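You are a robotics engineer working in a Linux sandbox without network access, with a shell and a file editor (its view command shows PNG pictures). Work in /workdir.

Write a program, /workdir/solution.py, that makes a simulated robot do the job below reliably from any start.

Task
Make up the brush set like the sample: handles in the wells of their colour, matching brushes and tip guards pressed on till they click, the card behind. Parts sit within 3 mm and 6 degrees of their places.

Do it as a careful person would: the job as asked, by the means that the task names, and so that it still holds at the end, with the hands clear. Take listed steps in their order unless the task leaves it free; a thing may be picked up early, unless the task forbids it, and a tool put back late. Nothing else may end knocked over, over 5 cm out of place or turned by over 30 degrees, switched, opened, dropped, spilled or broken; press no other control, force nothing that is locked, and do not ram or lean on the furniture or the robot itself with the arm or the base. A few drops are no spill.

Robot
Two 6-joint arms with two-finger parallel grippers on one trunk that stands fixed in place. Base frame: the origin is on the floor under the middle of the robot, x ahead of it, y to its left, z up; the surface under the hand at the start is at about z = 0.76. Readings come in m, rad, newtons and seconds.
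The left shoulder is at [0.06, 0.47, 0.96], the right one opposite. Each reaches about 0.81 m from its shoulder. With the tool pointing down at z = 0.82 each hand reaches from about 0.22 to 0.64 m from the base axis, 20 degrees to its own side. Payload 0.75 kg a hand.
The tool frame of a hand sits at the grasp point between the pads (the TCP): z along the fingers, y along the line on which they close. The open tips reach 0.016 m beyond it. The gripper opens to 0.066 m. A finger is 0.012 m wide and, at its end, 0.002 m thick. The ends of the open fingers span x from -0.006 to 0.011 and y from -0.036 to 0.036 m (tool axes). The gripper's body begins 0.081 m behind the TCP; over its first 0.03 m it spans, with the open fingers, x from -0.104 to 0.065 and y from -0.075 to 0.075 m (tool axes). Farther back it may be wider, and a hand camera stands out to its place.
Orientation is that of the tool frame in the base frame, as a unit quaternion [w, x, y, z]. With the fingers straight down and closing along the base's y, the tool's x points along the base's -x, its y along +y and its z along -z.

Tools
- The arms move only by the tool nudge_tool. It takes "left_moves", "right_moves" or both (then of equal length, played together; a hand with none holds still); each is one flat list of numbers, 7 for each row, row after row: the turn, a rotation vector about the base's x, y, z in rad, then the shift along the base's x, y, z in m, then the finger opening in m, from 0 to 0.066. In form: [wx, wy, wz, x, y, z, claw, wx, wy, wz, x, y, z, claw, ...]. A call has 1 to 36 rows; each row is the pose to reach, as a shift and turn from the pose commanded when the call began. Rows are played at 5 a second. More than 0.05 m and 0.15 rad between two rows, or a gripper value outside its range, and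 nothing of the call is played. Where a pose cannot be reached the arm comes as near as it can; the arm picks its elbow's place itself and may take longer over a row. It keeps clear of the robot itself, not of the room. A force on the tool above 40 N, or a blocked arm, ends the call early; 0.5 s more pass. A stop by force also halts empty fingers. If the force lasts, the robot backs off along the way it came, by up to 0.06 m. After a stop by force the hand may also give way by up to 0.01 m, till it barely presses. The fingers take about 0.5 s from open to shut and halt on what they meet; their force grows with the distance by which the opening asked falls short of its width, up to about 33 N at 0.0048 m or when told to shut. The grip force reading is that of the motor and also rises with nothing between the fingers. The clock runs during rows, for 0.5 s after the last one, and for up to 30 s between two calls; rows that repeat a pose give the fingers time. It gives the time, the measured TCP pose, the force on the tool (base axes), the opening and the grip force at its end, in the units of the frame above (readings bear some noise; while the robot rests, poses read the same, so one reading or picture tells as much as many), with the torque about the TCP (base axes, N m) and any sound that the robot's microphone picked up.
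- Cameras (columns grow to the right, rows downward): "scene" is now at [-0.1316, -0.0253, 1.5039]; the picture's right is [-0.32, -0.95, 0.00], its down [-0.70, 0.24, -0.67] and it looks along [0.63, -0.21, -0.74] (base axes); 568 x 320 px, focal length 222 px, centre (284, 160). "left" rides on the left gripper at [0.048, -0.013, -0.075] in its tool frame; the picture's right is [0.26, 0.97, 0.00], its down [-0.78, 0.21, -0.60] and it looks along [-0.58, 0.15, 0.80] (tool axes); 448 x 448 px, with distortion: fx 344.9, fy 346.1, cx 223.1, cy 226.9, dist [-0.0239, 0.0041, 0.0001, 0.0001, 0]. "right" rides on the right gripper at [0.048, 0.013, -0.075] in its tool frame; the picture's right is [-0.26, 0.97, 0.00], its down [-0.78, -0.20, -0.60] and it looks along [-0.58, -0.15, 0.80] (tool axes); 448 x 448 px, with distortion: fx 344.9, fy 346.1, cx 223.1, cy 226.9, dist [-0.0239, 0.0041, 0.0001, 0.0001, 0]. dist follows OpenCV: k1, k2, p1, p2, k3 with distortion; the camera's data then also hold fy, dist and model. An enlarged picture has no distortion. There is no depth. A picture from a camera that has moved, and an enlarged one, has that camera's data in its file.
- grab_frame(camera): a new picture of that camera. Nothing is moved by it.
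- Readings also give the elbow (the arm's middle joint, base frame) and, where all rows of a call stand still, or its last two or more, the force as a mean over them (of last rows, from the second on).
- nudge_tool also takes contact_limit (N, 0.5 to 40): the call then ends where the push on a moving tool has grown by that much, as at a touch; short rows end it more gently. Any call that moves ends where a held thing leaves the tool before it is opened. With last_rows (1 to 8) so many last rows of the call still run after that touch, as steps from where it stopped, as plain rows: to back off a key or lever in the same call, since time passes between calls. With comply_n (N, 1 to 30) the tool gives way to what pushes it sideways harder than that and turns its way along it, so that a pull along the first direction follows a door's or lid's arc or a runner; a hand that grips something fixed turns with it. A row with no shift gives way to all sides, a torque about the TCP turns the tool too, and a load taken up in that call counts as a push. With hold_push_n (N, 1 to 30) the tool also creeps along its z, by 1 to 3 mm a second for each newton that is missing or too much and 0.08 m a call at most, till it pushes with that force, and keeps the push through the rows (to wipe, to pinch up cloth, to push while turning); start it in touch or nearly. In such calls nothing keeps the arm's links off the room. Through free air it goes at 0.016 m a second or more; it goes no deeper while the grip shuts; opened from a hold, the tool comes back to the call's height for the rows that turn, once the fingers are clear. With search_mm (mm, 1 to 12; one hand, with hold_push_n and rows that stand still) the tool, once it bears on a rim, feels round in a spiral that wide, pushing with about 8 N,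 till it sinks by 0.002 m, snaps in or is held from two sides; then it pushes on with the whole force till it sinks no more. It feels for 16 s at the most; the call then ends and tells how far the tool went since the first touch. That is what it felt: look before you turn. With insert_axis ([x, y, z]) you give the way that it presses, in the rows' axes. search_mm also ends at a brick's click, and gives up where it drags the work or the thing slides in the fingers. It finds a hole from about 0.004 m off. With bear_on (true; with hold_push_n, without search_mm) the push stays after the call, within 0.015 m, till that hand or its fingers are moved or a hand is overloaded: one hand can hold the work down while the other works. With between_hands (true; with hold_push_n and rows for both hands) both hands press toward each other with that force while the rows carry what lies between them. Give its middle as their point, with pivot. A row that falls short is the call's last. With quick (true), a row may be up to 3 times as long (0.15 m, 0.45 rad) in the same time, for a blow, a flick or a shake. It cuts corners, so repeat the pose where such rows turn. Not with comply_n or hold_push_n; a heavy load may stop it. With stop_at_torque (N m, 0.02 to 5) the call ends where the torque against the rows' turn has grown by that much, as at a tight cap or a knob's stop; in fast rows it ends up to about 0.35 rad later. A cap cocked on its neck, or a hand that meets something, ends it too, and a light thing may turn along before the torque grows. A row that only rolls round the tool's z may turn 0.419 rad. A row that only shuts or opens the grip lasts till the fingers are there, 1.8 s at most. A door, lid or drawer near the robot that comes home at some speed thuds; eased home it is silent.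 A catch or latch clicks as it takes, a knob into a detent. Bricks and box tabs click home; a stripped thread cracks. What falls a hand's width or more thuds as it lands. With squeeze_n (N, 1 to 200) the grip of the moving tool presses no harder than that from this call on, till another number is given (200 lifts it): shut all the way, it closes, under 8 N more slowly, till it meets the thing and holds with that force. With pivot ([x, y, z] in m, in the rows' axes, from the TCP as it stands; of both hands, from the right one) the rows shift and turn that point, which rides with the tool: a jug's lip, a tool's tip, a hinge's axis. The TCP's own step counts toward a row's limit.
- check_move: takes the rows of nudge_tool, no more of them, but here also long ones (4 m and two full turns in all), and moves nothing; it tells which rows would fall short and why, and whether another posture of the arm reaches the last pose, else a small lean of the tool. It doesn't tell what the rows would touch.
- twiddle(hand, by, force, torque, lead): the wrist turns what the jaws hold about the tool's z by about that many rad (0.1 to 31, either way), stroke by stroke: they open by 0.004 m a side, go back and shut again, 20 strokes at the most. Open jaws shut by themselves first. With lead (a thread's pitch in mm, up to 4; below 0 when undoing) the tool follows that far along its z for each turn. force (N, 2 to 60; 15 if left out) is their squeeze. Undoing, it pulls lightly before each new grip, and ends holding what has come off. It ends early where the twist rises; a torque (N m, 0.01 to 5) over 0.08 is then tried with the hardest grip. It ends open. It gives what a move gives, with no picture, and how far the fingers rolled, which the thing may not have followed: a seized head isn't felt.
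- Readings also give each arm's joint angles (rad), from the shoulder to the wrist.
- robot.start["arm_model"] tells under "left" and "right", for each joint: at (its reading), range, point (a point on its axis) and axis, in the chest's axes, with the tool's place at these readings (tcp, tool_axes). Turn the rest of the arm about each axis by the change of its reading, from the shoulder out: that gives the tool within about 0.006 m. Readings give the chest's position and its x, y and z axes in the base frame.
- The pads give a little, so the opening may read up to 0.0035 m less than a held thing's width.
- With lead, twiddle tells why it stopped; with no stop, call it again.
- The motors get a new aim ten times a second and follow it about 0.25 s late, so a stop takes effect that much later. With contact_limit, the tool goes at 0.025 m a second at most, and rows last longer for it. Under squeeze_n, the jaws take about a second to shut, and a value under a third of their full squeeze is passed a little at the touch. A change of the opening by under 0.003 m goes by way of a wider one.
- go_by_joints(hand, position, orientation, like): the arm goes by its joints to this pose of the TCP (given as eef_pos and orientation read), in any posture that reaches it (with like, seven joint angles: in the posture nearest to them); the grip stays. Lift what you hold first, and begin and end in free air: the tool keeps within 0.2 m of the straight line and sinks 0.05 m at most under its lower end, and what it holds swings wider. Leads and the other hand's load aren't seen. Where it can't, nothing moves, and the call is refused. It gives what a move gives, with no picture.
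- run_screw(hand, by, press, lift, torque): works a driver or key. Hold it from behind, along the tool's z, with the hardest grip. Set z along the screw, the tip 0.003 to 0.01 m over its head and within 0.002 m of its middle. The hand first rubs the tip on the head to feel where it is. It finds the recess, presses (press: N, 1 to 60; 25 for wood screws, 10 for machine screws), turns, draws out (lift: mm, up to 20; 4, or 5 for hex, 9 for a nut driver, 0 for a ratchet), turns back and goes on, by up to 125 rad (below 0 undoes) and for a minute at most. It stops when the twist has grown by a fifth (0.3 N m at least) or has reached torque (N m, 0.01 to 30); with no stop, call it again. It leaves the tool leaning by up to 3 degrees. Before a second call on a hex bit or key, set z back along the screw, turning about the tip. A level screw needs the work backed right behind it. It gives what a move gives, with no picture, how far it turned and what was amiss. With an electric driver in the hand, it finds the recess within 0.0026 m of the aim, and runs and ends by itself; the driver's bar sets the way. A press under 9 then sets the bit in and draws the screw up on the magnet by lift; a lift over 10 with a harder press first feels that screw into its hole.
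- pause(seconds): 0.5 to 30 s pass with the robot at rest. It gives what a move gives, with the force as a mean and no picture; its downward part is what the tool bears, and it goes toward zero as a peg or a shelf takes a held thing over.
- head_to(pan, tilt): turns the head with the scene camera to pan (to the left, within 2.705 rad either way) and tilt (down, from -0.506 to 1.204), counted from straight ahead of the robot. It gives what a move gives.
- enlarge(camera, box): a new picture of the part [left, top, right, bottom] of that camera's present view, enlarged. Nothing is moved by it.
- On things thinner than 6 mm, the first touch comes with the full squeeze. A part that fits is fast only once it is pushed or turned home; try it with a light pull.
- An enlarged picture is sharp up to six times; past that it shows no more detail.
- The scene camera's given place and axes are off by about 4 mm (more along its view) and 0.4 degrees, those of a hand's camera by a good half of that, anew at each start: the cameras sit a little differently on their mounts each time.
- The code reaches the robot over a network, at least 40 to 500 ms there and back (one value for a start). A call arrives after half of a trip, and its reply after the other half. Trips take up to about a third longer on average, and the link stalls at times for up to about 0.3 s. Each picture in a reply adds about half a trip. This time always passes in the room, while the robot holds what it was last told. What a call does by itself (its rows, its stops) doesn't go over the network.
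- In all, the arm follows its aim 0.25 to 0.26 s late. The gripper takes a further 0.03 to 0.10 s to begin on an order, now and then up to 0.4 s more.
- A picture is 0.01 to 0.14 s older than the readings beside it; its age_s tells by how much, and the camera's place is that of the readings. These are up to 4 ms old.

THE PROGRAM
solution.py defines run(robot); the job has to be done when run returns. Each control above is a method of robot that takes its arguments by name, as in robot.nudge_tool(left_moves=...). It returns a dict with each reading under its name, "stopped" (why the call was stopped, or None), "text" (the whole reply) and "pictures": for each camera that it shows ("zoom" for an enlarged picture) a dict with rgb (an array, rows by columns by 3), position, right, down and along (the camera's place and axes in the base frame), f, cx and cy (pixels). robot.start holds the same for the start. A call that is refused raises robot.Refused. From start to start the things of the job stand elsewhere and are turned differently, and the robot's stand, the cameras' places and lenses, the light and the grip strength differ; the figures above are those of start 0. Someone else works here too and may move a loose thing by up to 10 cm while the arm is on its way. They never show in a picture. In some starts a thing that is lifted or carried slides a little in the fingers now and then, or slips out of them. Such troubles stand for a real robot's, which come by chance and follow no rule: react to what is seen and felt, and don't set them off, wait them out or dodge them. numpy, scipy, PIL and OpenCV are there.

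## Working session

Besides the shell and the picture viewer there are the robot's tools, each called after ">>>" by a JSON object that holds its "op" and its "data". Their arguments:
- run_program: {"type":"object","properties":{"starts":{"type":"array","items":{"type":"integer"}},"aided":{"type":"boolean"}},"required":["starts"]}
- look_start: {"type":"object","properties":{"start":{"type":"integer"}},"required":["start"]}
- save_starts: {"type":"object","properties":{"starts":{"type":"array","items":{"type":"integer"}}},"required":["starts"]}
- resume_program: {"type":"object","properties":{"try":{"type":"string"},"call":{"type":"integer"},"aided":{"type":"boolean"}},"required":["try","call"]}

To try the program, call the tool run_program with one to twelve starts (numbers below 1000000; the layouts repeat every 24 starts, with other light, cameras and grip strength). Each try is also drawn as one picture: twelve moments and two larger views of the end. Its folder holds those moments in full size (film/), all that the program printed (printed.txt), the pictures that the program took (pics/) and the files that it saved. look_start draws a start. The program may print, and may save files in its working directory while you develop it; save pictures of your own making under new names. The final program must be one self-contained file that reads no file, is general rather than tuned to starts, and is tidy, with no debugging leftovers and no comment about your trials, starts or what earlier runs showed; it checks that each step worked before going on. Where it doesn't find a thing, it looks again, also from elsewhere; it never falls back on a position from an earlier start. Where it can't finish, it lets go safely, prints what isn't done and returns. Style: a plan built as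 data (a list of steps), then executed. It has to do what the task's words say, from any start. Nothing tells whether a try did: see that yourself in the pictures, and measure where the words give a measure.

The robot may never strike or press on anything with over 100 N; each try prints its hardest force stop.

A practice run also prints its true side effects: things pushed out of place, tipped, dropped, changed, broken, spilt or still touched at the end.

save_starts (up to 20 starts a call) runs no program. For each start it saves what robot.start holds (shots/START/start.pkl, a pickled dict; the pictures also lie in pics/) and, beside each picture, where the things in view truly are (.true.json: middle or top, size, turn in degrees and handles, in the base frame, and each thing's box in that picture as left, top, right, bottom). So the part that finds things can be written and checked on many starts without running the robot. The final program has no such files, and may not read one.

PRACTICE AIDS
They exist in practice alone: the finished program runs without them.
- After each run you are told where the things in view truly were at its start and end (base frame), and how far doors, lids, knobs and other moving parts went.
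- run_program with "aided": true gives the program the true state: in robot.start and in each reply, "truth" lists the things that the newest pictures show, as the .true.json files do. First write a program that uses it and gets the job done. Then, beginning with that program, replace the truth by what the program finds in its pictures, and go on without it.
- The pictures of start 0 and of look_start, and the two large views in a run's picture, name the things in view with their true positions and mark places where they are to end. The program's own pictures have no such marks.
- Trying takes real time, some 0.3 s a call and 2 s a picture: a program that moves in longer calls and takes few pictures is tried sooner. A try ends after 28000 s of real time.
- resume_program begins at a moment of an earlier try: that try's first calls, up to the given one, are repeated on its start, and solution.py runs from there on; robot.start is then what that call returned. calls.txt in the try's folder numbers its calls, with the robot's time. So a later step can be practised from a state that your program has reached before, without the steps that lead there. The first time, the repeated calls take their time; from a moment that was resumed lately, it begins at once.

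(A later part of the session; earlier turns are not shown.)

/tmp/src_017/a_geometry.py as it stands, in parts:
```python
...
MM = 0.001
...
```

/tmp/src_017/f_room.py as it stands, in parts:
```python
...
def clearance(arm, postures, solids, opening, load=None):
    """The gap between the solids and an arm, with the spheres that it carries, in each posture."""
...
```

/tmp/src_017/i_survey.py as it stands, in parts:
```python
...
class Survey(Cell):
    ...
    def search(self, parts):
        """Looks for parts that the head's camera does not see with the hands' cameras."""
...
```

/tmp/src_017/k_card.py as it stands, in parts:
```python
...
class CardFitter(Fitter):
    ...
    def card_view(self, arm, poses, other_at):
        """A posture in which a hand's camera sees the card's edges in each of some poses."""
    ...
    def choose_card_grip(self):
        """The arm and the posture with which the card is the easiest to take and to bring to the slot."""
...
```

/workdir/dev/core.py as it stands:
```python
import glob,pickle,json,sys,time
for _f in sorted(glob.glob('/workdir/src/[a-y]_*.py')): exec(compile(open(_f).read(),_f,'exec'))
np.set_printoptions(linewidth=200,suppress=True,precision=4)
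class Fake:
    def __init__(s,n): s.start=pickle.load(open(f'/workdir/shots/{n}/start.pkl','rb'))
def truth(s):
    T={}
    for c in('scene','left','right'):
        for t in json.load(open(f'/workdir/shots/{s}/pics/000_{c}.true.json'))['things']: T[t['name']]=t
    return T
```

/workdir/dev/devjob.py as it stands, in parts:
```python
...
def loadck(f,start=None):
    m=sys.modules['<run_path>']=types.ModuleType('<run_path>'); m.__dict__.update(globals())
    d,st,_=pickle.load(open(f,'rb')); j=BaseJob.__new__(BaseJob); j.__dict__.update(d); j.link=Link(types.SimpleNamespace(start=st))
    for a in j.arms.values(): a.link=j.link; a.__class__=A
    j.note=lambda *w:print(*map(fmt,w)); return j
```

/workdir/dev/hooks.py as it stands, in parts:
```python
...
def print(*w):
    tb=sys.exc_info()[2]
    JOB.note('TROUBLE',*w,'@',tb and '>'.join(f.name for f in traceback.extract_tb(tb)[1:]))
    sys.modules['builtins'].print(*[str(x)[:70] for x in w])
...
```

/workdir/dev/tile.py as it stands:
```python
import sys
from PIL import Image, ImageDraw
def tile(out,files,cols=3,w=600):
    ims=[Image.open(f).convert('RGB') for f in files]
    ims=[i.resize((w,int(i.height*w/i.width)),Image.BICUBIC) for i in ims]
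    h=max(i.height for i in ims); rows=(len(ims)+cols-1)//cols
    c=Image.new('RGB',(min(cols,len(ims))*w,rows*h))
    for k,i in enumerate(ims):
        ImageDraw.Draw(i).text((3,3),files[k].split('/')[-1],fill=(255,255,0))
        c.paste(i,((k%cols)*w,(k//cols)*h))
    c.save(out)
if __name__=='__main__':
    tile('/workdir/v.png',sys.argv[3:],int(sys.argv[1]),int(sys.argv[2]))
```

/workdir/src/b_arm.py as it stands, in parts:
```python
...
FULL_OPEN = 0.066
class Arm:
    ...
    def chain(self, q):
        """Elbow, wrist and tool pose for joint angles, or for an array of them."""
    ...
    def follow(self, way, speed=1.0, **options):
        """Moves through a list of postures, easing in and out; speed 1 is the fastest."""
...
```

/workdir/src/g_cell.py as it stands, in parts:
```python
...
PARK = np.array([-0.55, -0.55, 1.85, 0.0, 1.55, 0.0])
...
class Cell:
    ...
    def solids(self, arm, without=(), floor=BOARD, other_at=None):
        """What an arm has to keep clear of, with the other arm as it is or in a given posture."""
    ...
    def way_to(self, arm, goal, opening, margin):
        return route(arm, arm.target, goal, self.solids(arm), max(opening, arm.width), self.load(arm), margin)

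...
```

```bash
cd /workdir/dev; sed -n 575,640p ../runs/018_start30/log.txt | cut -c1-420; grep -h "would meet\|robot's body" ../runs/0*/log.txt | cut -c1-330 | head -20
```

```text
1133.3 #795 settle left 5 [-0.2,0.7,0.6] [-0.1,-2.6,1.3,-1.3,1.4,3.6] [0.5,3.8,-2.3,-2.7,1.7,-0.7] [-1.0,-1.0,-1.0,1.0,1.0,-1.0]
1133.3 #795   over e [-0.2,0.7,0.6] w11.4 F [0.6,-1.6,3.2] off [-0.8,5.4,4.6]
1134.7 #796   enter e [-0.3,-0.7,1.2] w11.4 F [0.3,-1.6,4.3] off [-1.0,4.0,-2.8]
1135.7 #797   enter e [-0.9,-0.2,-0.1] w11.4 F [0.9,-2.6,2.4] off [-1.6,4.6,-7.2]
1136.6 #798   > nudge_tool None heard: snap
1136.6 #798   press 3 e [-1.2,0.3,-3.1] w11.4 F [-1.2,1.9,3.6] off [-2.0,5.1,-10.2]
1141.3 #803 sight green guard [0.3628,-0.0929,0.9611] [0.4,0.5,1.3,-0.7,0.5,0.0] 0.9184
1141.3 #803 fitted green guard [-1.9,5.3,-0.7,-0.7,0.8,-59.9]
1141.3 #803 CHECKPOINT
1141.3 #803 SURVEY
1151.1 #808 stand score 3.084
1151.1 #809 set [0.6,-1.8,0.8,-0.2,0.0,0.1] 0.7135
1151.1 #809 spots [0.3620,-0.0020,0.7690] [0.3980,-0.0080,0.7690] [0.3240,0.0700,0.7690] [0.4340,-0.0100,0.7690] [0.3240,0.1060,0.7690]
1151.1 #809 plan card 4.507 [-0.3,0.4,1.9,-0.2,1.6,3.0]
1161.2 #810   > nudge_tool None right hand out of reach, approached as far as the arm can: row 29 (row 29: the arm would meet the robot's body; short by 0.019 m and 0.07 rad)
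1161.2 #810 TROUBLE the right arm could not follow @ fit_card>take_card>travel>follow>play
1163.8 #812 CHECKPOINT
1163.8 #812 SURVEY
1171.2 #817 stand score 3.077
1171.2 #818 set [0.6,-1.8,0.8,-0.2,0.0,0.1] 0.7135
1171.2 #818 spots [0.3620,-0.0020,0.7690] [0.3980,-0.0080,0.7690] [0.3240,0.0700,0.7690] [0.4340,-0.0100,0.7690] [0.3240,0.1060,0.7690]
1171.2 #818 plan card 4.484 [-0.3,0.4,1.9,-0.2,1.6,3.0]
1181.5 #819   > nudge_tool None right hand out of reach, approached as far as the arm can: row 29 (row 29: the arm would meet the robot's body; short by 0.019 m and 0.07 rad)
1181.5 #819 TROUBLE the right arm could not follow @ fit_card>take_card>travel>follow>play
1184.1 #821 CHECKPOINT
1184.1 #821 SURVEY
1191.6 #826 stand score 3.085
1191.6 #827 set [0.6,-1.8,0.8,-0.2,0.0,0.1] 0.7193
1191.6 #827 spots [0.3620,-0.0020,0.7690] [0.3980,-0.0080,0.7690] [0.3240,0.0700,0.7690] [0.4340,-0.0100,0.7690] [0.3240,0.1060,0.7690]
1191.6 #827 plan card 4.511 [-0.3,0.4,1.9,-0.2,1.6,3.0]
1201.9 #828   > nudge_tool None right hand out of reach, approached as far as the arm can: row 29 (row 29: the arm would meet the robot's body; short by 0.019 m and 0.07 rad)
1201.9 #828 TROUBLE the right arm could not follow @ fit_card>take_card>travel>follow>play
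1204.4 #830 CHECKPOINT
1204.4 #830 SURVEY
1212.1 #835 stand score 3.084
1212.1 #836 set [0.6,-1.8,0.8,-0.2,0.0,0.1] 0.7143
1212.1 #836 spots [0.3620,-0.0020,0.7690] [0.3980,-0.0080,0.7690] [0.3240,0.0700,0.7690] [0.4340,-0.0100,0.7690] [0.3240,0.1060,0.7690]
1212.1 #836 plan card 4.33 [-0.2,0.6,1.8,-2.2,-1.3,0.8]
1220.7 #838 card [0.4606,-0.3409,0.7672] [-5.2,-7.0,-1.8,-0.7,0.1,-4.8]
1231.4 #841 settle right 0 [-0.1,0.2,0.7] [1.6,-4.5,1.3,-0.6,4.6,1.4] [0.0,0.0,0.0,0.0,0.0,0.0] [-1.0,-1.0,-1.0,-1.0,-1.0,1.0]
1232.6 #842   at e [-1.3,0.2,-0.7] w22.1 F [0.0,-0.6,2.8] 
1234.0 #843   shut e [-0.9,0.4,-1.1] w1.9 F [-1.7,0.9,4.0] 
1235.3 #844   up e [-2.1,-0.2,-1.8] w1.9 F [1.3,1.2,-5.2] 
1235.3 #844 CHECKPOINT
1241.9 #847 set [2.2,-1.1,1.0,-0.5,0.7,-0.1] 0.7265
1265.2 #850 card seen [-4.3,-0.5,2.0,-0.2,1.9,-0.0] off seat [-0.7,21.0,42.3,-0.1,1.3,0.5]
1267.9 #851   card (5, 6, 12, 5) [-0.00259983  0.00680733  0.01213339] e [-1.8,0.3,0.1] w1.9 F [-1.7,-7.0,1.5] off [-2.5,-7.0,18.6]
1269.3 #852   card (5, 6, 2.5, 5) [-0.00203363  0.00499332  0.0031528 ] e [-1.4,1.7,0.7] w1.9 F [-0.7,-1.4,1.8] off [-1.6,-4.9,9.6]
1270.8 #853   card (5, -2.5, 2.5, 5) [-0.0043048   0.00036443  0.00208483] e [-1.5,-1.9,-0.4] w1.9 F [-2.5,-9.1,1.4] off [3.2,-2.5,8.7]
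1272.2 #854   card (5, -2, -7, 5) [-4.39364250e-03  3.07585721e-05 -5.81761165e-03] e [-1.0,-1.1,1.2] w1.9 F [-1.5,-1.0,3.2] off [3.4,-2.3,1.0]
1273.6 #855   card (-3.5, 0, -7, 5) [ 0.00075105  0.00044212 -0.00690537] e [2.2,-2.2,0.1] w1.9 F [-0.3,-7.5,0.3] off [-1.3,0.0,0.2]
1275.1 #856   card (-2, 0, -14, 2.5) [ 0.00081144  0.00116603 -0.01539902] e [0.3,-1.6,-1.4] w1.9 F [2.0,7.0,-4.1] off [-1.7,-0.6,-11.8]
1276.7 #857   card (-1.5, 0, -21.0, 0) [ 0.00151208  0.00028121 -0.02127611] e [0.1,-0.4,-0.3] w1.9 F [1.8,8.9,-2.7] off [-1.6,0.5,-21.6]
1276.7 #858 card seen [0.1,0.0,-0.5,0.0,-0.0,-0.0] off seat [1.6,0.7,-1.1,0.0,-0.3,-0.2]
1278.1 #859   card (-1.5, 0, -21.0, 0) [ 0.00117066  0.00044693 -0.02165382] e [-0.5,0.1,-0.7] w1.9 F [1.1,5.7,-3.4] off [-1.4,0.2,-21.9]
1281.6 #863 card corners [-1.8,-1.9]
1281.6 #863 CHECKPOINT
1281.6 #863 SURVEY
1294.4 #868 stand score 2.26
1294.4 #869 set [-4.7,0.9,0.1,-0.0,0.1,-0.4] 0.4971
1294.4 #869 spots [0.3640,-0.0020,0.7690] [0.4000,-0.0100,0.7690] [0.3240,0.0700,0.7690] [0.4360,-0.0100,0.7690] [0.3240,0.1060,0.7690]
1161.2 #810   > nudge_tool None right hand out of reach, approached as far as the arm can: row 29 (row 29: the arm would meet the robot's body; short by 0.019 m and 0.07 rad)
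1181.5 #819   > nudge_tool None right hand out of reach, approached as far as the arm can: row 29 (row 29: the arm would meet the robot's body; short by 0.019 m and 0.07 rad)
1201.9 #828   > nudge_tool None right hand out of reach, approached as far as the arm can: row 29 (row 29: the arm would meet the robot's body; short by 0.019 m and 0.07 rad)
```

```bash
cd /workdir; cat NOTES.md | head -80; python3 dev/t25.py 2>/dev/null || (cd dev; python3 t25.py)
```

```text
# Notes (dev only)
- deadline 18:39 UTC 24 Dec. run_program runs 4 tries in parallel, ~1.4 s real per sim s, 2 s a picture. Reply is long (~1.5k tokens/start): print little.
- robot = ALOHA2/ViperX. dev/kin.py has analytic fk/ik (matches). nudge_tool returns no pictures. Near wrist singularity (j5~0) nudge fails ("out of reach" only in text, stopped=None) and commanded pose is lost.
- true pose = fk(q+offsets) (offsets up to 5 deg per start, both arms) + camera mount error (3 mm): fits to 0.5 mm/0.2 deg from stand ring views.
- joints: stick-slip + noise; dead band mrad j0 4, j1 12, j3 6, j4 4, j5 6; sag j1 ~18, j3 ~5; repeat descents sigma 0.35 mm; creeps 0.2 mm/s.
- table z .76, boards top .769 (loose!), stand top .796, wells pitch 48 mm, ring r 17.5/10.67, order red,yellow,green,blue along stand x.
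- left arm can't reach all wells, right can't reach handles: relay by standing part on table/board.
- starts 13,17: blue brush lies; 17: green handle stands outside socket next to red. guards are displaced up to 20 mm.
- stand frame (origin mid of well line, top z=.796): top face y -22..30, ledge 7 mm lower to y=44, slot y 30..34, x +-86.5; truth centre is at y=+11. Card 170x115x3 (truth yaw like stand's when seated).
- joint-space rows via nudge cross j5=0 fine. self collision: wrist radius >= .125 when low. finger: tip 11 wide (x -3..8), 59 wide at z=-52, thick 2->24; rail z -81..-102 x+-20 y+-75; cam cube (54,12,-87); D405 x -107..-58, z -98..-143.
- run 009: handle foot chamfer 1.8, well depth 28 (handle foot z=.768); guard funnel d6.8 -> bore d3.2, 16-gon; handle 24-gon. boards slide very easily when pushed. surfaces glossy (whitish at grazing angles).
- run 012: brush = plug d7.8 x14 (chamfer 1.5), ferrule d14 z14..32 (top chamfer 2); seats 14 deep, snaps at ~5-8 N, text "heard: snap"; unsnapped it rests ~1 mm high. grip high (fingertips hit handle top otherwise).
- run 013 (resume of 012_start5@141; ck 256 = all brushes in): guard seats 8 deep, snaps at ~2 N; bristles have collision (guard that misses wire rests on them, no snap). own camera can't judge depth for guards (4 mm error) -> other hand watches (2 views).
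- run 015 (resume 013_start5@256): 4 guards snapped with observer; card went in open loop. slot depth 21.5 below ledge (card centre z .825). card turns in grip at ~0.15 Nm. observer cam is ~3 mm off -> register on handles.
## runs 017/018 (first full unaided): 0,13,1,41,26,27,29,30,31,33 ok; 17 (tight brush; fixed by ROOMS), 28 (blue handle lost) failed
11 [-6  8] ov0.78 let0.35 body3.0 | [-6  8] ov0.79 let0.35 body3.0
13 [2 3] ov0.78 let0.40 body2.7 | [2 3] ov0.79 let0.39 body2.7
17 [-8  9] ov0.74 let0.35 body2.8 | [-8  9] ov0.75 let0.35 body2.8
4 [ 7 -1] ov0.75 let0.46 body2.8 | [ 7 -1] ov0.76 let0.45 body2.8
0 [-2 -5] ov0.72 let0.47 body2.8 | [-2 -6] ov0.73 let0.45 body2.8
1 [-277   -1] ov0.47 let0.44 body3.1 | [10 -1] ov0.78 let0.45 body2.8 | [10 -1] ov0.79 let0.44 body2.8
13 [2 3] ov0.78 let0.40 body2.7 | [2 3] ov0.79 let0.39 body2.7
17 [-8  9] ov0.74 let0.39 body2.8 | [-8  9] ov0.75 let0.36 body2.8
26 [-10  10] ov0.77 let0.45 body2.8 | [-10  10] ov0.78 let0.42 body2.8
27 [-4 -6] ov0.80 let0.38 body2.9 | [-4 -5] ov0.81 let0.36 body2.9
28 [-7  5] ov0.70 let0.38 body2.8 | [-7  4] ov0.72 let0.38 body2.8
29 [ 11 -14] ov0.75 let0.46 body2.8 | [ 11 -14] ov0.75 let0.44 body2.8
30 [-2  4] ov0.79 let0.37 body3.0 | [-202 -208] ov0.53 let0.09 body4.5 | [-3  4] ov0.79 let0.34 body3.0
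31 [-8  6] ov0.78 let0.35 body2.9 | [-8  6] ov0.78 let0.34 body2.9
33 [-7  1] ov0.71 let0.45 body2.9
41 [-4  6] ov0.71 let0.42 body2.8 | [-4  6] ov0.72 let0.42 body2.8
```

```bash
cd /workdir/dev; cat > t32.py <<'E'
from devjob import *
j=loadck('/workdir/runs/018_start30/ck_812.pkl')
for a in j.arms.values(): a.target=PARK
arm,q=j.choose_card_grip()
v=j.card_view(arm,[j.card.pose],PARK); print('view',v)
way=j.way_to(arm,v,FULL_OPEN,.018); print(np.array(way))
rows=[]; arm.play=lambda P,**o: rows.extend(P); arm.follow(way,1.)
for i,r in enumerate(rows):
    e,w,t=arm.chain(r); print(i,r.round(2),e.round(3),w.round(3),t[:3,3].round(3), (clearance(arm,r,j.solids(arm)[1:3],FULL_OPEN)/MM).round())
print(arm.shoulder, arm.limits)
E
python3 t32.py; sed -n 810p ../runs/018_start30/calls.txt | cut -c1-300; grep -rh "robot's body\|own body\|itself" ../runs/0*/printed.txt ../runs/0*/log.txt 2>/dev/null| cut -c1-250 | sort | uniq -c | sort -rn | head
```

```text
plan card 4.507 [-0.3,0.4,1.9,-0.2,1.6,3.0]
view [ 1.4543  0.2291  2.4439  2.762  -1.4785 -0.1945]
[[ 1.4262  0.157   2.3942  2.74   -1.5856 -0.254 ]
 [ 1.4543  0.2291  2.4439  2.762  -1.4785 -0.1945]]
0 [-0.52 -0.54  1.86  0.05  1.5  -0.  ] [-0.029 -0.42   1.249] [ 0.224 -0.563  1.323] [ 0.284 -0.586  1.133] [209.]
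1 [-0.45 -0.51  1.88  0.14  1.39 -0.01] [-0.026 -0.429  1.251] [ 0.239 -0.556  1.313] [ 0.318 -0.564  1.13 ] [209.]
2 [-0.38 -0.49  1.9   0.23  1.28 -0.02] [-0.022 -0.437  1.253] [ 0.253 -0.548  1.302] [ 0.349 -0.539  1.128] [211.]
3 [-0.32 -0.47  1.91  0.33  1.18 -0.03] [-0.017 -0.445  1.255] [ 0.266 -0.537  1.292] [ 0.377 -0.511  1.128] [217.]
4 [-0.25 -0.44  1.93  0.42  1.07 -0.04] [-0.012 -0.452  1.257] [ 0.278 -0.525  1.281] [ 0.4   -0.483  1.129] [223.]
5 [-0.18 -0.42  1.95  0.51  0.97 -0.05] [-0.006 -0.458  1.259] [ 0.289 -0.512  1.27 ] [ 0.42  -0.455  1.131] [224.]
6 [-0.11 -0.39  1.97  0.6   0.86 -0.06] [ 0.001 -0.463  1.26 ] [ 0.299 -0.498  1.259] [ 0.437 -0.427  1.134] [223.]
7 [-0.05 -0.37  1.99  0.7   0.75 -0.06] [ 0.008 -0.468  1.262] [ 0.307 -0.481  1.247] [ 0.452 -0.4    1.136] [220.]
8 [ 0.03 -0.34  2.01  0.81  0.62 -0.07] [ 0.016 -0.472  1.263] [ 0.315 -0.462  1.233] [ 0.465 -0.372  1.137] [215.]
9 [ 0.11 -0.31  2.03  0.92  0.5  -0.09] [ 0.025 -0.474  1.264] [ 0.32  -0.441  1.22 ] [ 0.475 -0.347  1.136] [210.]
10 [ 0.19 -0.28  2.05  1.03  0.37 -0.1 ] [ 0.034 -0.475  1.265] [ 0.323 -0.419  1.206] [ 0.482 -0.324  1.132] [205.]
11 [ 0.27 -0.26  2.08  1.14  0.25 -0.11] [ 0.043 -0.475  1.266] [ 0.323 -0.397  1.191] [ 0.487 -0.305  1.124] [200.]
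12 [ 0.35 -0.23  2.1   1.25  0.12 -0.12] [ 0.051 -0.473  1.266] [ 0.32  -0.375  1.177] [ 0.488 -0.289  1.112] [195.]
13 [ 0.43 -0.2   2.12  1.36 -0.01 -0.13] [ 0.06  -0.47   1.266] [ 0.316 -0.353  1.163] [ 0.487 -0.275  1.095] [190.]
14 [ 0.51 -0.17  2.14  1.47 -0.13 -0.14] [ 0.067 -0.466  1.266] [ 0.308 -0.331  1.149] [ 0.481 -0.265  1.074] [185.]
15 [ 0.59 -0.14  2.16  1.58 -0.26 -0.15] [ 0.074 -0.461  1.266] [ 0.298 -0.311  1.135] [ 0.471 -0.256  1.05 ] [180.]
16 [ 0.67 -0.11  2.19  1.69 -0.38 -0.16] [ 0.08  -0.454  1.265] [ 0.286 -0.291  1.121] [ 0.457 -0.251  1.024] [175.]
17 [ 0.75 -0.09  2.21  1.8  -0.51 -0.17] [ 0.085 -0.447  1.264] [ 0.272 -0.273  1.107] [ 0.437 -0.249  0.997] [170.]
18 [ 0.83 -0.06  2.23  1.91 -0.64 -0.18] [ 0.089 -0.439  1.263] [ 0.256 -0.256  1.093] [ 0.413 -0.251  0.97 ] [165.]
19 [ 0.91 -0.03  2.25  2.02 -0.76 -0.19] [ 0.092 -0.43   1.262] [ 0.239 -0.242  1.08 ] [ 0.385 -0.256  0.944] [136.]
20 [ 0.97 -0.01  2.27  2.11 -0.87 -0.2 ] [ 0.093 -0.422  1.26 ] [ 0.223 -0.231  1.069] [ 0.358 -0.264  0.926] [115.]
21 [ 1.03  0.02  2.29  2.19 -0.96 -0.2 ] [ 0.093 -0.414  1.259] [ 0.208 -0.223  1.059] [ 0.333 -0.272  0.911] [96.]
22 [ 1.09  0.04  2.3   2.28 -1.05 -0.21] [ 0.093 -0.407  1.258] [ 0.192 -0.216  1.049] [ 0.306 -0.283  0.9  ] [75.]
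23 [ 1.15  0.06  2.32  2.36 -1.15 -0.22] [ 0.092 -0.399  1.256] [ 0.176 -0.21   1.04 ] [ 0.279 -0.295  0.891] [56.]
24 [ 1.21  0.08  2.33  2.44 -1.24 -0.23] [ 0.09  -0.392  1.254] [ 0.16  -0.205  1.03 ] [ 0.251 -0.309  0.886] [39.]
25 [ 1.27  0.1   2.35  2.52 -1.34 -0.23] [ 0.087 -0.384  1.253] [ 0.143 -0.202  1.021] [ 0.224 -0.324  0.885] [31.]
26 [ 1.33  0.12  2.37  2.6  -1.43 -0.24] [ 0.083 -0.377  1.251] [ 0.127 -0.2    1.012] [ 0.197 -0.339  0.887] [36.]
27 [ 1.39  0.14  2.38  2.69 -1.52 -0.25] [ 0.079 -0.37   1.249] [ 0.11  -0.199  1.003] [ 0.171 -0.354  0.893] [45.]
28 [ 1.44  0.19  2.41  2.75 -1.54 -0.23] [ 0.075 -0.356  1.244] [ 0.096 -0.204  0.987] [ 0.151 -0.367  0.887] [39.]
29 [ 1.45  0.23  2.44  2.76 -1.48 -0.19] [ 0.075 -0.344  1.239] [ 0.09  -0.21   0.971] [ 0.145 -0.374  0.871] [24.]
[ 0.06   -0.4701  0.9602] [[-3.0543  3.0543]
 [-1.8151  1.2217]
 [ 0.0349  3.1067]
 [-3.0543  3.0543]
 [-1.8326  2.1991]
 [-3.0543  3.0543]]
810 1161.2 s nudge_tool
      1 1201.9 #828   > nudge_tool None right hand out of reach, approached as far as the arm can: row 29 (row 29: the arm would meet the robot's body; short by 0.019 m and 0.07 rad)
      1 1181.5 #819   > nudge_tool None right hand out of reach, approached as far as the arm can: row 29 (row 29: the arm would meet the robot's body; short by 0.019 m and 0.07 rad)
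      1 1161.2 #810   > nudge_tool None right hand out of reach, approached as far as the arm can: row 29 (row 29: the arm would meet the robot's body; short by 0.019 m and 0.07 rad)
```

```bash
cd /workdir/dev; sed -n 312,395p ../runs/018_start30/log.txt | grep -v settle | cut -c1-170; ls ../runs/018_start30/fits | awk -F_ '$2+0>=316 && $2+0<=400' | tr '\n' ' '
```

```text
 532.3 #316 found green guard [0.2995,0.2403,0.7690] True 0 0.8247
 532.3 #316 found blue guard [0.3040,0.1335,0.7690] True 0 0.7106
 532.3 #316 spots [0.3620,-0.0020,0.7690] [0.3980,-0.0080,0.7690] [0.4340,-0.0100,0.7690] [0.3420,0.0640,0.7690] [0.4620,0.0120,0.7690]
 532.3 #316 CHECKPOINT
 532.3 #316 plan red guard right 0.5105 [1.2,0.8,1.2,0.0,0.7,-0.1] 0.016 None
 544.1 #318 sight red guard [0.3000,0.0793,0.7733] [0.6,-0.5,4.3,-0.1,0.3,0.1] 1
 547.1 #321 sight red guard [0.3006,0.0797,0.7723] [-0.1,-0.9,0.8,-0.2,0.2,0.0] 1
 548.4 #322   at e [-0.9,-1.0,1.5] w29.4 F [-2.6,-6.6,2.3] 
 549.8 #323   shut e [-2.0,-0.0,1.3] w11.4 F [-3.5,-7.6,2.2] 
 551.2 #324   up e [-2.0,-1.3,-4.3] w11.4 F [1.2,2.2,-4.1] 
 551.2 #325 held red guard [-0.3,2.3,-0.5,-0.5,0.1,0.1] 0.0114 0.8429
 555.9 #327 held red guard [0.3,-0.1,0.4,-0.2,0.2,0.1] 0.0114 0.8261
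 562.0 #331 watch [9.3,3.7] beside -0.1962 surprise -0.6865 [-0.6,-0.3]
 573.6 #339   over e [0.5,0.1,0.1] w11.4 F [0.5,-0.3,2.4] off [-0.1,-0.1,4.1]
 575.1 #340   enter e [2.1,0.8,2.2] w11.4 F [2.4,0.7,6.0] off [1.7,0.7,-1.7]
 576.1 #341   enter e [2.2,0.5,5.1] w11.4 F [0.5,0.1,7.6] off [1.8,0.5,-1.8]
 577.2 #343 held red guard [-0.2,0.1,-0.5,-0.1,0.1,0.0] 0.0114 0.8551
 584.6 #353   over e [0.2,-0.7,0.2] w11.4 F [0.4,0.6,2.4] off [-0.4,-0.8,4.2]
 586.0 #354   enter e [1.7,0.2,2.9] w11.4 F [1.8,1.6,7.2] off [1.2,0.1,-1.1]
 587.0 #355   enter e [2.6,0.9,5.7] w11.4 F [3.3,2.4,10.0] off [2.3,1.0,-1.3]
 588.2 #357 held red guard [0.1,-0.5,-0.0,-0.0,0.2,0.0] 0.0114 0.9242
 595.7 #367   over e [0.1,-0.4,0.7] w11.4 F [0.3,0.6,2.3] off [-0.6,-0.6,4.7]
 597.0 #368   enter e [1.0,0.3,3.1] w11.4 F [2.6,1.9,5.8] off [0.5,0.2,-0.9]
 598.0 #369   enter e [2.1,1.3,5.9] w11.4 F [2.0,2.3,9.8] off [1.7,1.3,-1.1]
 599.2 #371 held red guard [-0.1,0.3,-0.1,-0.2,-0.0,0.1] 0.0114 0.8696
 608.7 #382   over e [-0.5,0.2,0.9] w11.4 F [0.9,0.5,2.4] off [-1.2,0.0,4.9]
 610.1 #383   enter e [1.3,-0.1,2.9] w11.4 F [0.7,1.7,6.7] off [0.8,-0.2,-1.1]
 611.1 #384   enter e [2.5,1.1,5.6] w11.4 F [3.7,2.5,11.7] off [2.1,1.1,-1.3]
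 612.2 #386 held red guard [-0.1,0.3,-0.1,-0.0,-0.1,-0.0] 0.0114 0.8382
 619.5 #396   over e [-0.2,-0.0,0.4] w11.4 F [0.1,-0.4,2.6] off [-0.8,-0.2,4.4]
 620.9 #397   enter e [0.7,0.2,3.0] w11.4 F [-0.2,0.2,6.1] off [0.2,0.1,-0.9]
 621.8 #398   enter e [1.9,1.1,5.5] w11.4 F [3.1,3.1,10.1] off [1.6,1.1,-1.4]
 623.0 #400 held red guard [-0.0,-0.1,0.0,0.0,-0.1,0.0] 0.0114 0.8406
 623.0 #400 TROUBLE the red guard does not go in @ fit_next>deliver>insert
 625.4 #402 CHECKPOINT
 625.4 #402 SURVEY
 638.3 #409 stand score 3.08
 638.3 #410 set [0.7,-1.8,0.8,-0.1,-0.1,0.1] 0.7185
 638.3 #410 found yellow guard [0.3076,0.1871,0.7690] True 0 0.9077
 638.3 #410 found green guard [0.2996,0.2403,0.7690] True 0 0.8429
 638.3 #410 found blue guard [0.3040,0.1335,0.7690] True 0 0.7046
 638.3 #410 spots [0.3620,-0.0020,0.7690] [0.3980,-0.0080,0.7690] [0.3240,0.0700,0.7690] [0.4340,-0.0100,0.7690] [0.4620,0.0120,0.7690]
 638.3 #411 held red guard [0.2,-1.0,-0.0,0.4,-0.0,-0.2] 0.0114 0.9451
 647.2 #413 held red guard [-0.1,0.9,-0.0,-0.2,-0.1,0.0] 0.0114 0.8657
 652.8 #416 watch [9.8,2.1] beside -0.2602 surprise 0.2443 [0.2,0.1]
 666.0 #424   over e [0.2,-0.4,-0.6] w11.4 F [0.1,0.4,2.6] off [0.4,-0.3,3.4]
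 667.4 #425   enter e [1.5,0.3,3.1] w11.4 F [1.4,1.4,6.0] off [1.8,0.5,-0.9]
 668.3 #426   enter e [2.4,1.2,5.9] w11.4 F [0.5,1.7,9.1] off [2.9,1.5,-1.1]
 669.5 #428 held red guard [0.1,-0.2,0.1,-0.0,0.1,0.0] 0.0114 0.8923
 678.6 #439   over e [0.5,-0.3,-1.0] w11.4 F [-0.4,-0.4,2.6] off [0.6,-0.3,3.0]
 679.9 #440   enter e [1.5,0.7,3.0] w11.4 F [1.5,1.0,8.3] off [1.9,0.9,-1.0]
 680.9 #441   enter e [2.8,2.0,5.8] w11.4 F [3.0,2.2,10.6] off [3.3,2.3,-1.2]
 682.1 #443 held red guard [-0.1,-0.1,-0.3,0.0,-0.0,-0.0] 0.0114 0.875
 689.1 #453   over e [0.2,0.2,-0.7] w11.4 F [-0.2,-0.7,3.0] off [0.4,0.3,3.3]
 690.5 #454   enter e [1.4,0.8,3.4] w11.4 F [3.1,2.2,8.4] off [1.8,1.1,-0.6]
 691.5 #455   enter e [2.4,1.8,6.3] w11.4 F [2.3,2.1,10.0] off [3.0,2.1,-0.7]
 692.6 #457 held red guard [0.2,0.2,0.5,-0.2,0.1,0.0] 0.0114 0.8696
 699.9 #467   over e [-0.2,0.1,-0.7] w11.4 F [1.0,0.0,2.7] off [0.0,0.2,3.3]
 701.2 #468   enter e [1.3,1.2,2.4] w11.4 F [1.9,2.1,7.8] off [1.7,1.5,-1.5]
 702.2 #469   enter e [2.0,2.1,5.2] w11.4 F [2.2,2.8,9.8] off [2.5,2.4,-1.7]
 703.4 #471 held red guard [0.1,0.1,0.1,-0.1,0.3,0.1] 0.0114 0.8286
 711.0 #481   over e [0.1,-0.0,-0.9] w11.4 F [0.1,-0.6,2.7] off [0.3,0.1,3.1]
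 712.4 #482   enter e [1.5,0.8,2.5] w11.4 F [1.1,1.1,7.0] off [1.8,1.0,-1.5]
 713.3 #483   enter e [2.6,1.6,5.2] w11.4 F [1.2,2.4,9.0] off [3.1,1.9,-1.7]
 714.5 #485 held red guard [-0.4,-0.1,-0.6,0.1,-0.4,-0.1] 0.0114 0.8507
 714.5 #485 TROUBLE the red guard does not go in @ fit_next>deliver>insert
 717.0 #487 CHECKPOINT
 717.0 #487 SURVEY
 729.9 #494 stand score 3.092
119_316.jpg 120_316.jpg 121_316.jpg 122_316.jpg 123_318.jpg 124_321.jpg 125_325.jpg 126_327.jpg 127_330.jpg 128_331.jpg 129_333.jpg 130_334.jpg 131_336.jpg 132_337.jpg 133_343.jpg 134_345.jpg 135_346.jpg 136_348.jpg 137_349.jpg 138_351.jpg 139_352.jpg 140_357.jpg 141_359.jpg 142_360.jpg 143_362.jpg 144_363.jpg 145_365.jpg 146_366.jpg 147_371.jpg 148_373.jpg 149_374.jpg 150_376.jpg 151_377.jpg 152_379.jpg 153_380.jpg 154_386.jpg 155_388.jpg 156_389.jpg 157_391.jpg 158_392.jpg 159_394.jpg 160_395.jpg 161_400.jpg 
```

```bash
cd /workdir; F=runs/018_start30/fits; python3 dev/tile.py 3 480 $F/126_327.jpg $F/127_330.jpg $F/128_331.jpg $F/129_333.jpg $F/130_334.jpg $F/132_337.jpg; sed -n 478,500p runs/018_start30/log.txt | grep -v settle | cut -c1-170
```

```text
 911.1 #663 TROUBLE the red guard does not go in @ fit_next>deliver>insert
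 913.5 #665 CHECKPOINT
 913.5 #665 SURVEY
 926.3 #672 stand score 3.084
 926.3 #673 set [0.6,-1.8,0.8,-0.1,-0.1,0.1] 0.7155
 926.3 #673 found yellow guard [0.3076,0.1870,0.7690] True 0 0.9077
 926.3 #673 found green guard [0.2994,0.2403,0.7690] True 0 0.7975
 926.3 #673 found blue guard [0.3040,0.1335,0.7690] True 0 0.7024
 926.3 #673 spots [0.3620,-0.0020,0.7690] [0.3980,-0.0080,0.7690] [0.3240,0.0700,0.7690] [0.4340,-0.0100,0.7690] [0.4620,0.0120,0.7690]
 926.3 #674 held red guard [0.1,-0.6,-0.1,0.4,-0.0,-0.1] 0.0112 0.9405
 935.2 #676 held red guard [-0.1,1.0,0.2,-0.2,-0.2,0.1] 0.0112 0.8636
 940.5 #679 watch [9.8,2.1] beside 0.03123 surprise 0.17 [0.2,0.0]
 946.3 #682 watch [3.3,9.5] beside 3.916 surprise -1.814 [0.6,-2.0]
 950.3 #684   over e [0.2,0.6,0.6] w11.2 F [0.6,0.6,1.8] off [0.8,-1.3,4.6]
 951.7 #685   enter e [-0.7,-0.0,0.4] w11.2 F [-0.9,-0.1,2.5] off [-0.1,-2.0,-3.6]
 952.6 #686   enter e [-0.3,0.2,1.2] w11.2 F [0.3,0.0,3.9] off [0.3,-1.7,-5.8]
 953.6 #687   > nudge_tool None heard: snap
 953.6 #687   press 3 e [-0.4,-0.5,-1.5] w11.2 F [-1.5,-0.7,5.0] off [0.1,-2.5,-8.5]
 958.1 #692 sight red guard [0.4391,-0.1590,0.9611] [2.0,-1.3,0.6,0.0,0.1,-0.0] 1
 958.1 #692 fitted red guard [2.1,-3.8,0.2,0.0,0.5,-169.9]
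 958.1 #692 CHECKPOINT
```

View /workdir/v.png

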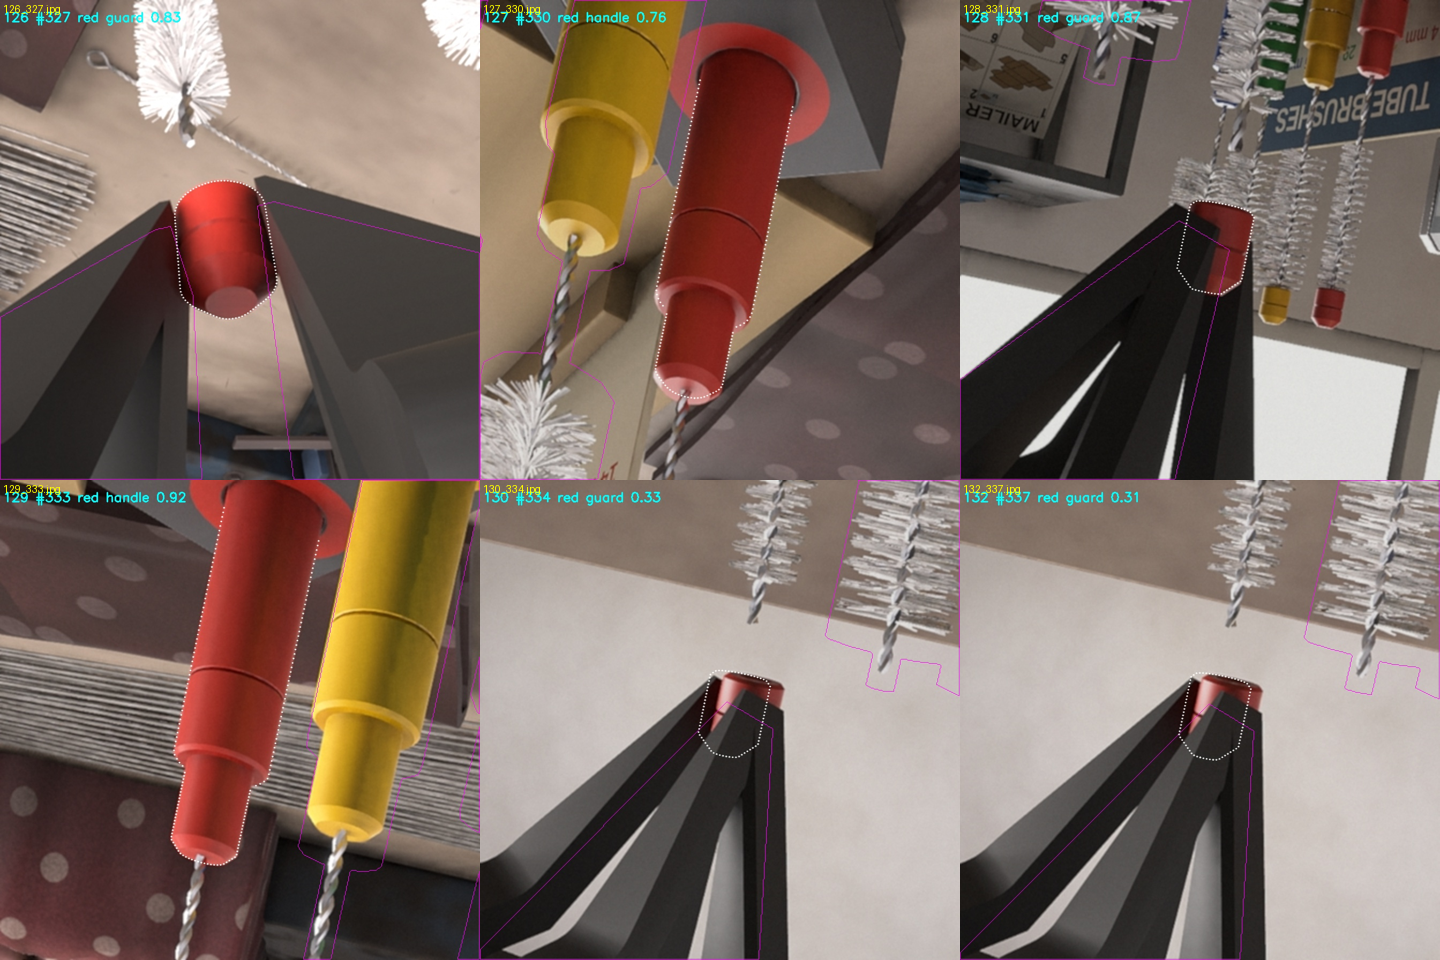

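```bash
cd /workdir; python3 - <<'E'
import glob,re
import numpy as np
for d in sorted(glob.glob('runs/01[678]_start*')):
    first=True; out=[]
    for l in open(d+'/log.txt'):
        if '  shut ' in l: first=True
        m=re.search(r'#(\d+) held (\w+ \w+) \[(.*)\] (\S+) (\S+)',l)
        if m:
            v=np.array(eval(m[3]))
            if (not first and (abs(v[:3]).max()>1.6 or abs(v[3:]).max()>1.5)) or (first and (abs(v[:3]).max()>4.5 or abs(v[3:]).max()>5)): out.append(f'{m[1]} {m[2]} {"F" if first else ""}{v.tolist()} {m[5]}')
            first=False
    print(d,*out,sep='\n   ')
E
grep -n "card" runs/018_start29/log.txt | cut -c1-150 | head -30; ls runs/018_start29/fits | tail -16 | tr '\n' ' '
```

```text
runs/016_start11
runs/016_start13
runs/016_start17
runs/016_start4
runs/017_start0
   53 blue handle [-1.8, 0.5, 1.3, -0.1, -1.9, 0.1] 0.7174
   292 yellow brush [3.0, 0.2, 1.7, -0.3, 0.1, 0.4] 0.9737
   404 green guard F[-0.8, 2.1, -0.6, 0.1, 6.4, -0.2] 0.7536
   406 green guard [0.1, -0.1, 0.5, -0.0, -2.4, -0.0] 0.8028
runs/017_start1
runs/017_start13
   75 yellow handle [-0.4, 0.5, 2.3, -0.1, -1.3, 0.1] 0.7459
   173 yellow brush [2.9, 0.0, 1.4, 0.2, 0.1, -0.3] 0.9028
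runs/017_start17
   101 yellow handle [0.3, -0.4, 2.1, 0.0, -0.3, -0.0] 0.7563
runs/018_start26
   175 red brush [0.0, -1.9, -0.2, -0.2, 0.5, 0.1] 0.9875
runs/018_start27
   71 yellow handle [-0.5, -0.7, -1.7, 0.6, 0.3, -0.4] 0.7951
   165 blue brush [2.4, 0.1, 1.6, -0.2, -0.6, 0.3] 0.8514
   329 green guard F[-2.2, 1.7, 2.5, -0.3, -6.8, 0.2] 0.8046
runs/018_start28
   72 red handle [-0.3, -0.4, 2.6, 0.1, -1.4, -0.1] 0.8596
runs/018_start29
   46 green handle [2.1, -0.3, 1.5, 0.3, 0.6, -0.1] 0.9781
   167 blue brush [1.9, 0.1, 1.6, 0.1, -1.0, -0.2] 0.9459
runs/018_start30
   123 yellow handle [2.2, 0.8, -1.7, -0.4, 2.5, 0.3] 0.8113
   207 red brush [-0.5, 1.7, 1.2, -0.6, -2.2, 1.0] 0.8028
   209 red brush [-0.4, -0.4, 1.4, 0.4, -2.5, -0.5] 0.8919
   783 green guard [0.6, -1.8, 0.3, -0.1, 0.4, 0.0] 0.9855
runs/018_start31
   69 blue handle [0.9, 0.2, -2.6, 0.1, 1.5, -0.1] 0.9848
   348 yellow guard [0.5, 0.3, 0.0, -0.2, 1.6, 0.1] 0.7568
runs/018_start33
runs/018_start41
355: 719.9 #383 plan card 5.238 [-0.3,0.8,1.4,1.0,1.6,-2.3]
356: 731.5 #385 card [0.5093,-0.3823,0.7671] [-2.7,-4.7,-1.9,-0.5,-0.3,-4.9]
363: 768.5 #396 TROUBLE the card is not where it should be @ fit_card>slot_card>slot_card>sight_held_card>sight_card
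371: 807.2 #410 card seen [2.7,-1.2,-13.7,0.1,-4.9,0.0] off seat [4.7,20.6,27.8,0.2,-5.4,-0.1]
372: 812.8 #411   card (5, 6, 12, 5) [-0.00487143  0.00630532  0.00985697] e [-0.0,-0.4,-2.1] w1.7 F [0.2,-1.7,2.9] off [5.6,-5.2,17.2]
373: 814.5 #412   card (5, 6, 2.5, 5) [-0.0048751   0.00671162  0.00092958] e [-0.2,-0.2,-1.6] w1.7 F [-1.4,-3.9,2.5] off [5.7,-5.4,8.5]
374: 816.2 #413   card (5, -2.5, 2.5, 5) [-0.00615382  0.00204577  0.00094344] e [2.0,-3.4,-1.5] w1.7 F [-1.3,-4.1,4.6] off [6.2,-1.2,8.2]
375: 817.8 #414   card (5, -2, -7, 5) [-0.00874789 -0.0012211   0.00034713] e [1.7,1.0,7.1] w1.9 F [-3.1,-6.6,15.2] off [7.7,3.6,9.7]
376: 822.5 #416   card (0, 20, 22, 0) [0.00100879 0.02064215 0.02075837] e [-0.6,-1.2,-1.2] w1.7 F [0.8,4.4,-5.9] off [3.0,-20.9,20.6]
377: 822.5 #417 card seen [0.6,1.8,-1.4,-0.1,-0.4,0.1] off seat [1.6,22.8,40.2,-0.4,-0.5,-0.2]
378: 826.7 #418   card (5, 6, 12, 5) [-0.0023482   0.00522107  0.00985591] e [0.2,-1.1,-2.1] w1.7 F [-0.6,-3.7,2.5] off [2.9,-4.3,16.6]
379: 828.4 #419   card (5, 6, 2.5, 5) [-2.15777371e-03  5.66836818e-03  3.68027459e-05] e [-0.1,-1.3,-2.4] w1.7 F [-0.5,-2.8,5.0] off [2.8,-4.8,6.9]
380: 830.0 #420   card (5, -2.5, 2.5, 5) [-0.00100455 -0.00165161 -0.00012205] e [-0.9,-2.3,-2.6] w1.7 F [-1.1,-3.9,1.6] off [0.5,1.6,6.5]
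381: 831.7 #421   card (5, -2, -7, 5) [-0.00179234 -0.0019616  -0.00998183] e [-0.6,-1.6,-3.0] w1.7 F [-1.9,-4.0,3.6] off [1.1,2.4,-2.9]
382: 833.3 #422   card (-3.5, 0, -7, 5) [ 0.00124515 -0.0001361  -0.00655073] e [4.9,-1.7,0.5] w1.9 F [6.5,6.0,-6.0] off [-1.4,-1.1,0.6]
383: 835.4 #423   card (-2, 0, -14, 2.5) [ 0.00101454 -0.00103361 -0.0120881 ] e [2.9,-1.1,1.9] w1.7 F [1.4,-2.0,-1.7] off [-1.2,0.3,-8.1]
384: 837.5 #424   card (-1.5, 0, -21.0, 0) [ 0.00129733 -0.0008811  -0.01872012] e [1.8,-1.2,2.3] w1.7 F [0.2,-0.7,-2.7] off [-1.4,0.3,-18.1]
385: 837.5 #425 card seen [-1.3,-0.1,1.2,0.2,1.0,-0.0] off seat [-0.0,-0.7,4.1,-0.0,1.5,-0.2]
386: 839.8 #426   card (-1.5, 0, -21.0, 0) [ 0.00021854 -0.00083357 -0.02141038] e [0.3,0.7,-0.4] w1.7 F [-0.8,-0.2,-4.2] off [-0.4,1.1,-21.5]
387: 844.1 #430 card corners [0.0,-0.5]
131_385.jpg 132_393.jpg 133_396.jpg 134_406.jpg 135_406.jpg 136_406.jpg 137_406.jpg 138_408.jpg 139_410.jpg 140_417.jpg 141_425.jpg 142_430.jpg 143_436.jpg 144_436.jpg 145_436.jpg 146_436.jpg 
```

```bash
cd /workdir; F=runs/018_start29/fits; python3 dev/tile.py 3 480 $F/131_385.jpg $F/132_393.jpg $F/133_396.jpg $F/139_410.jpg $F/140_417.jpg $F/142_430.jpg
```

```text
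(no output)
```

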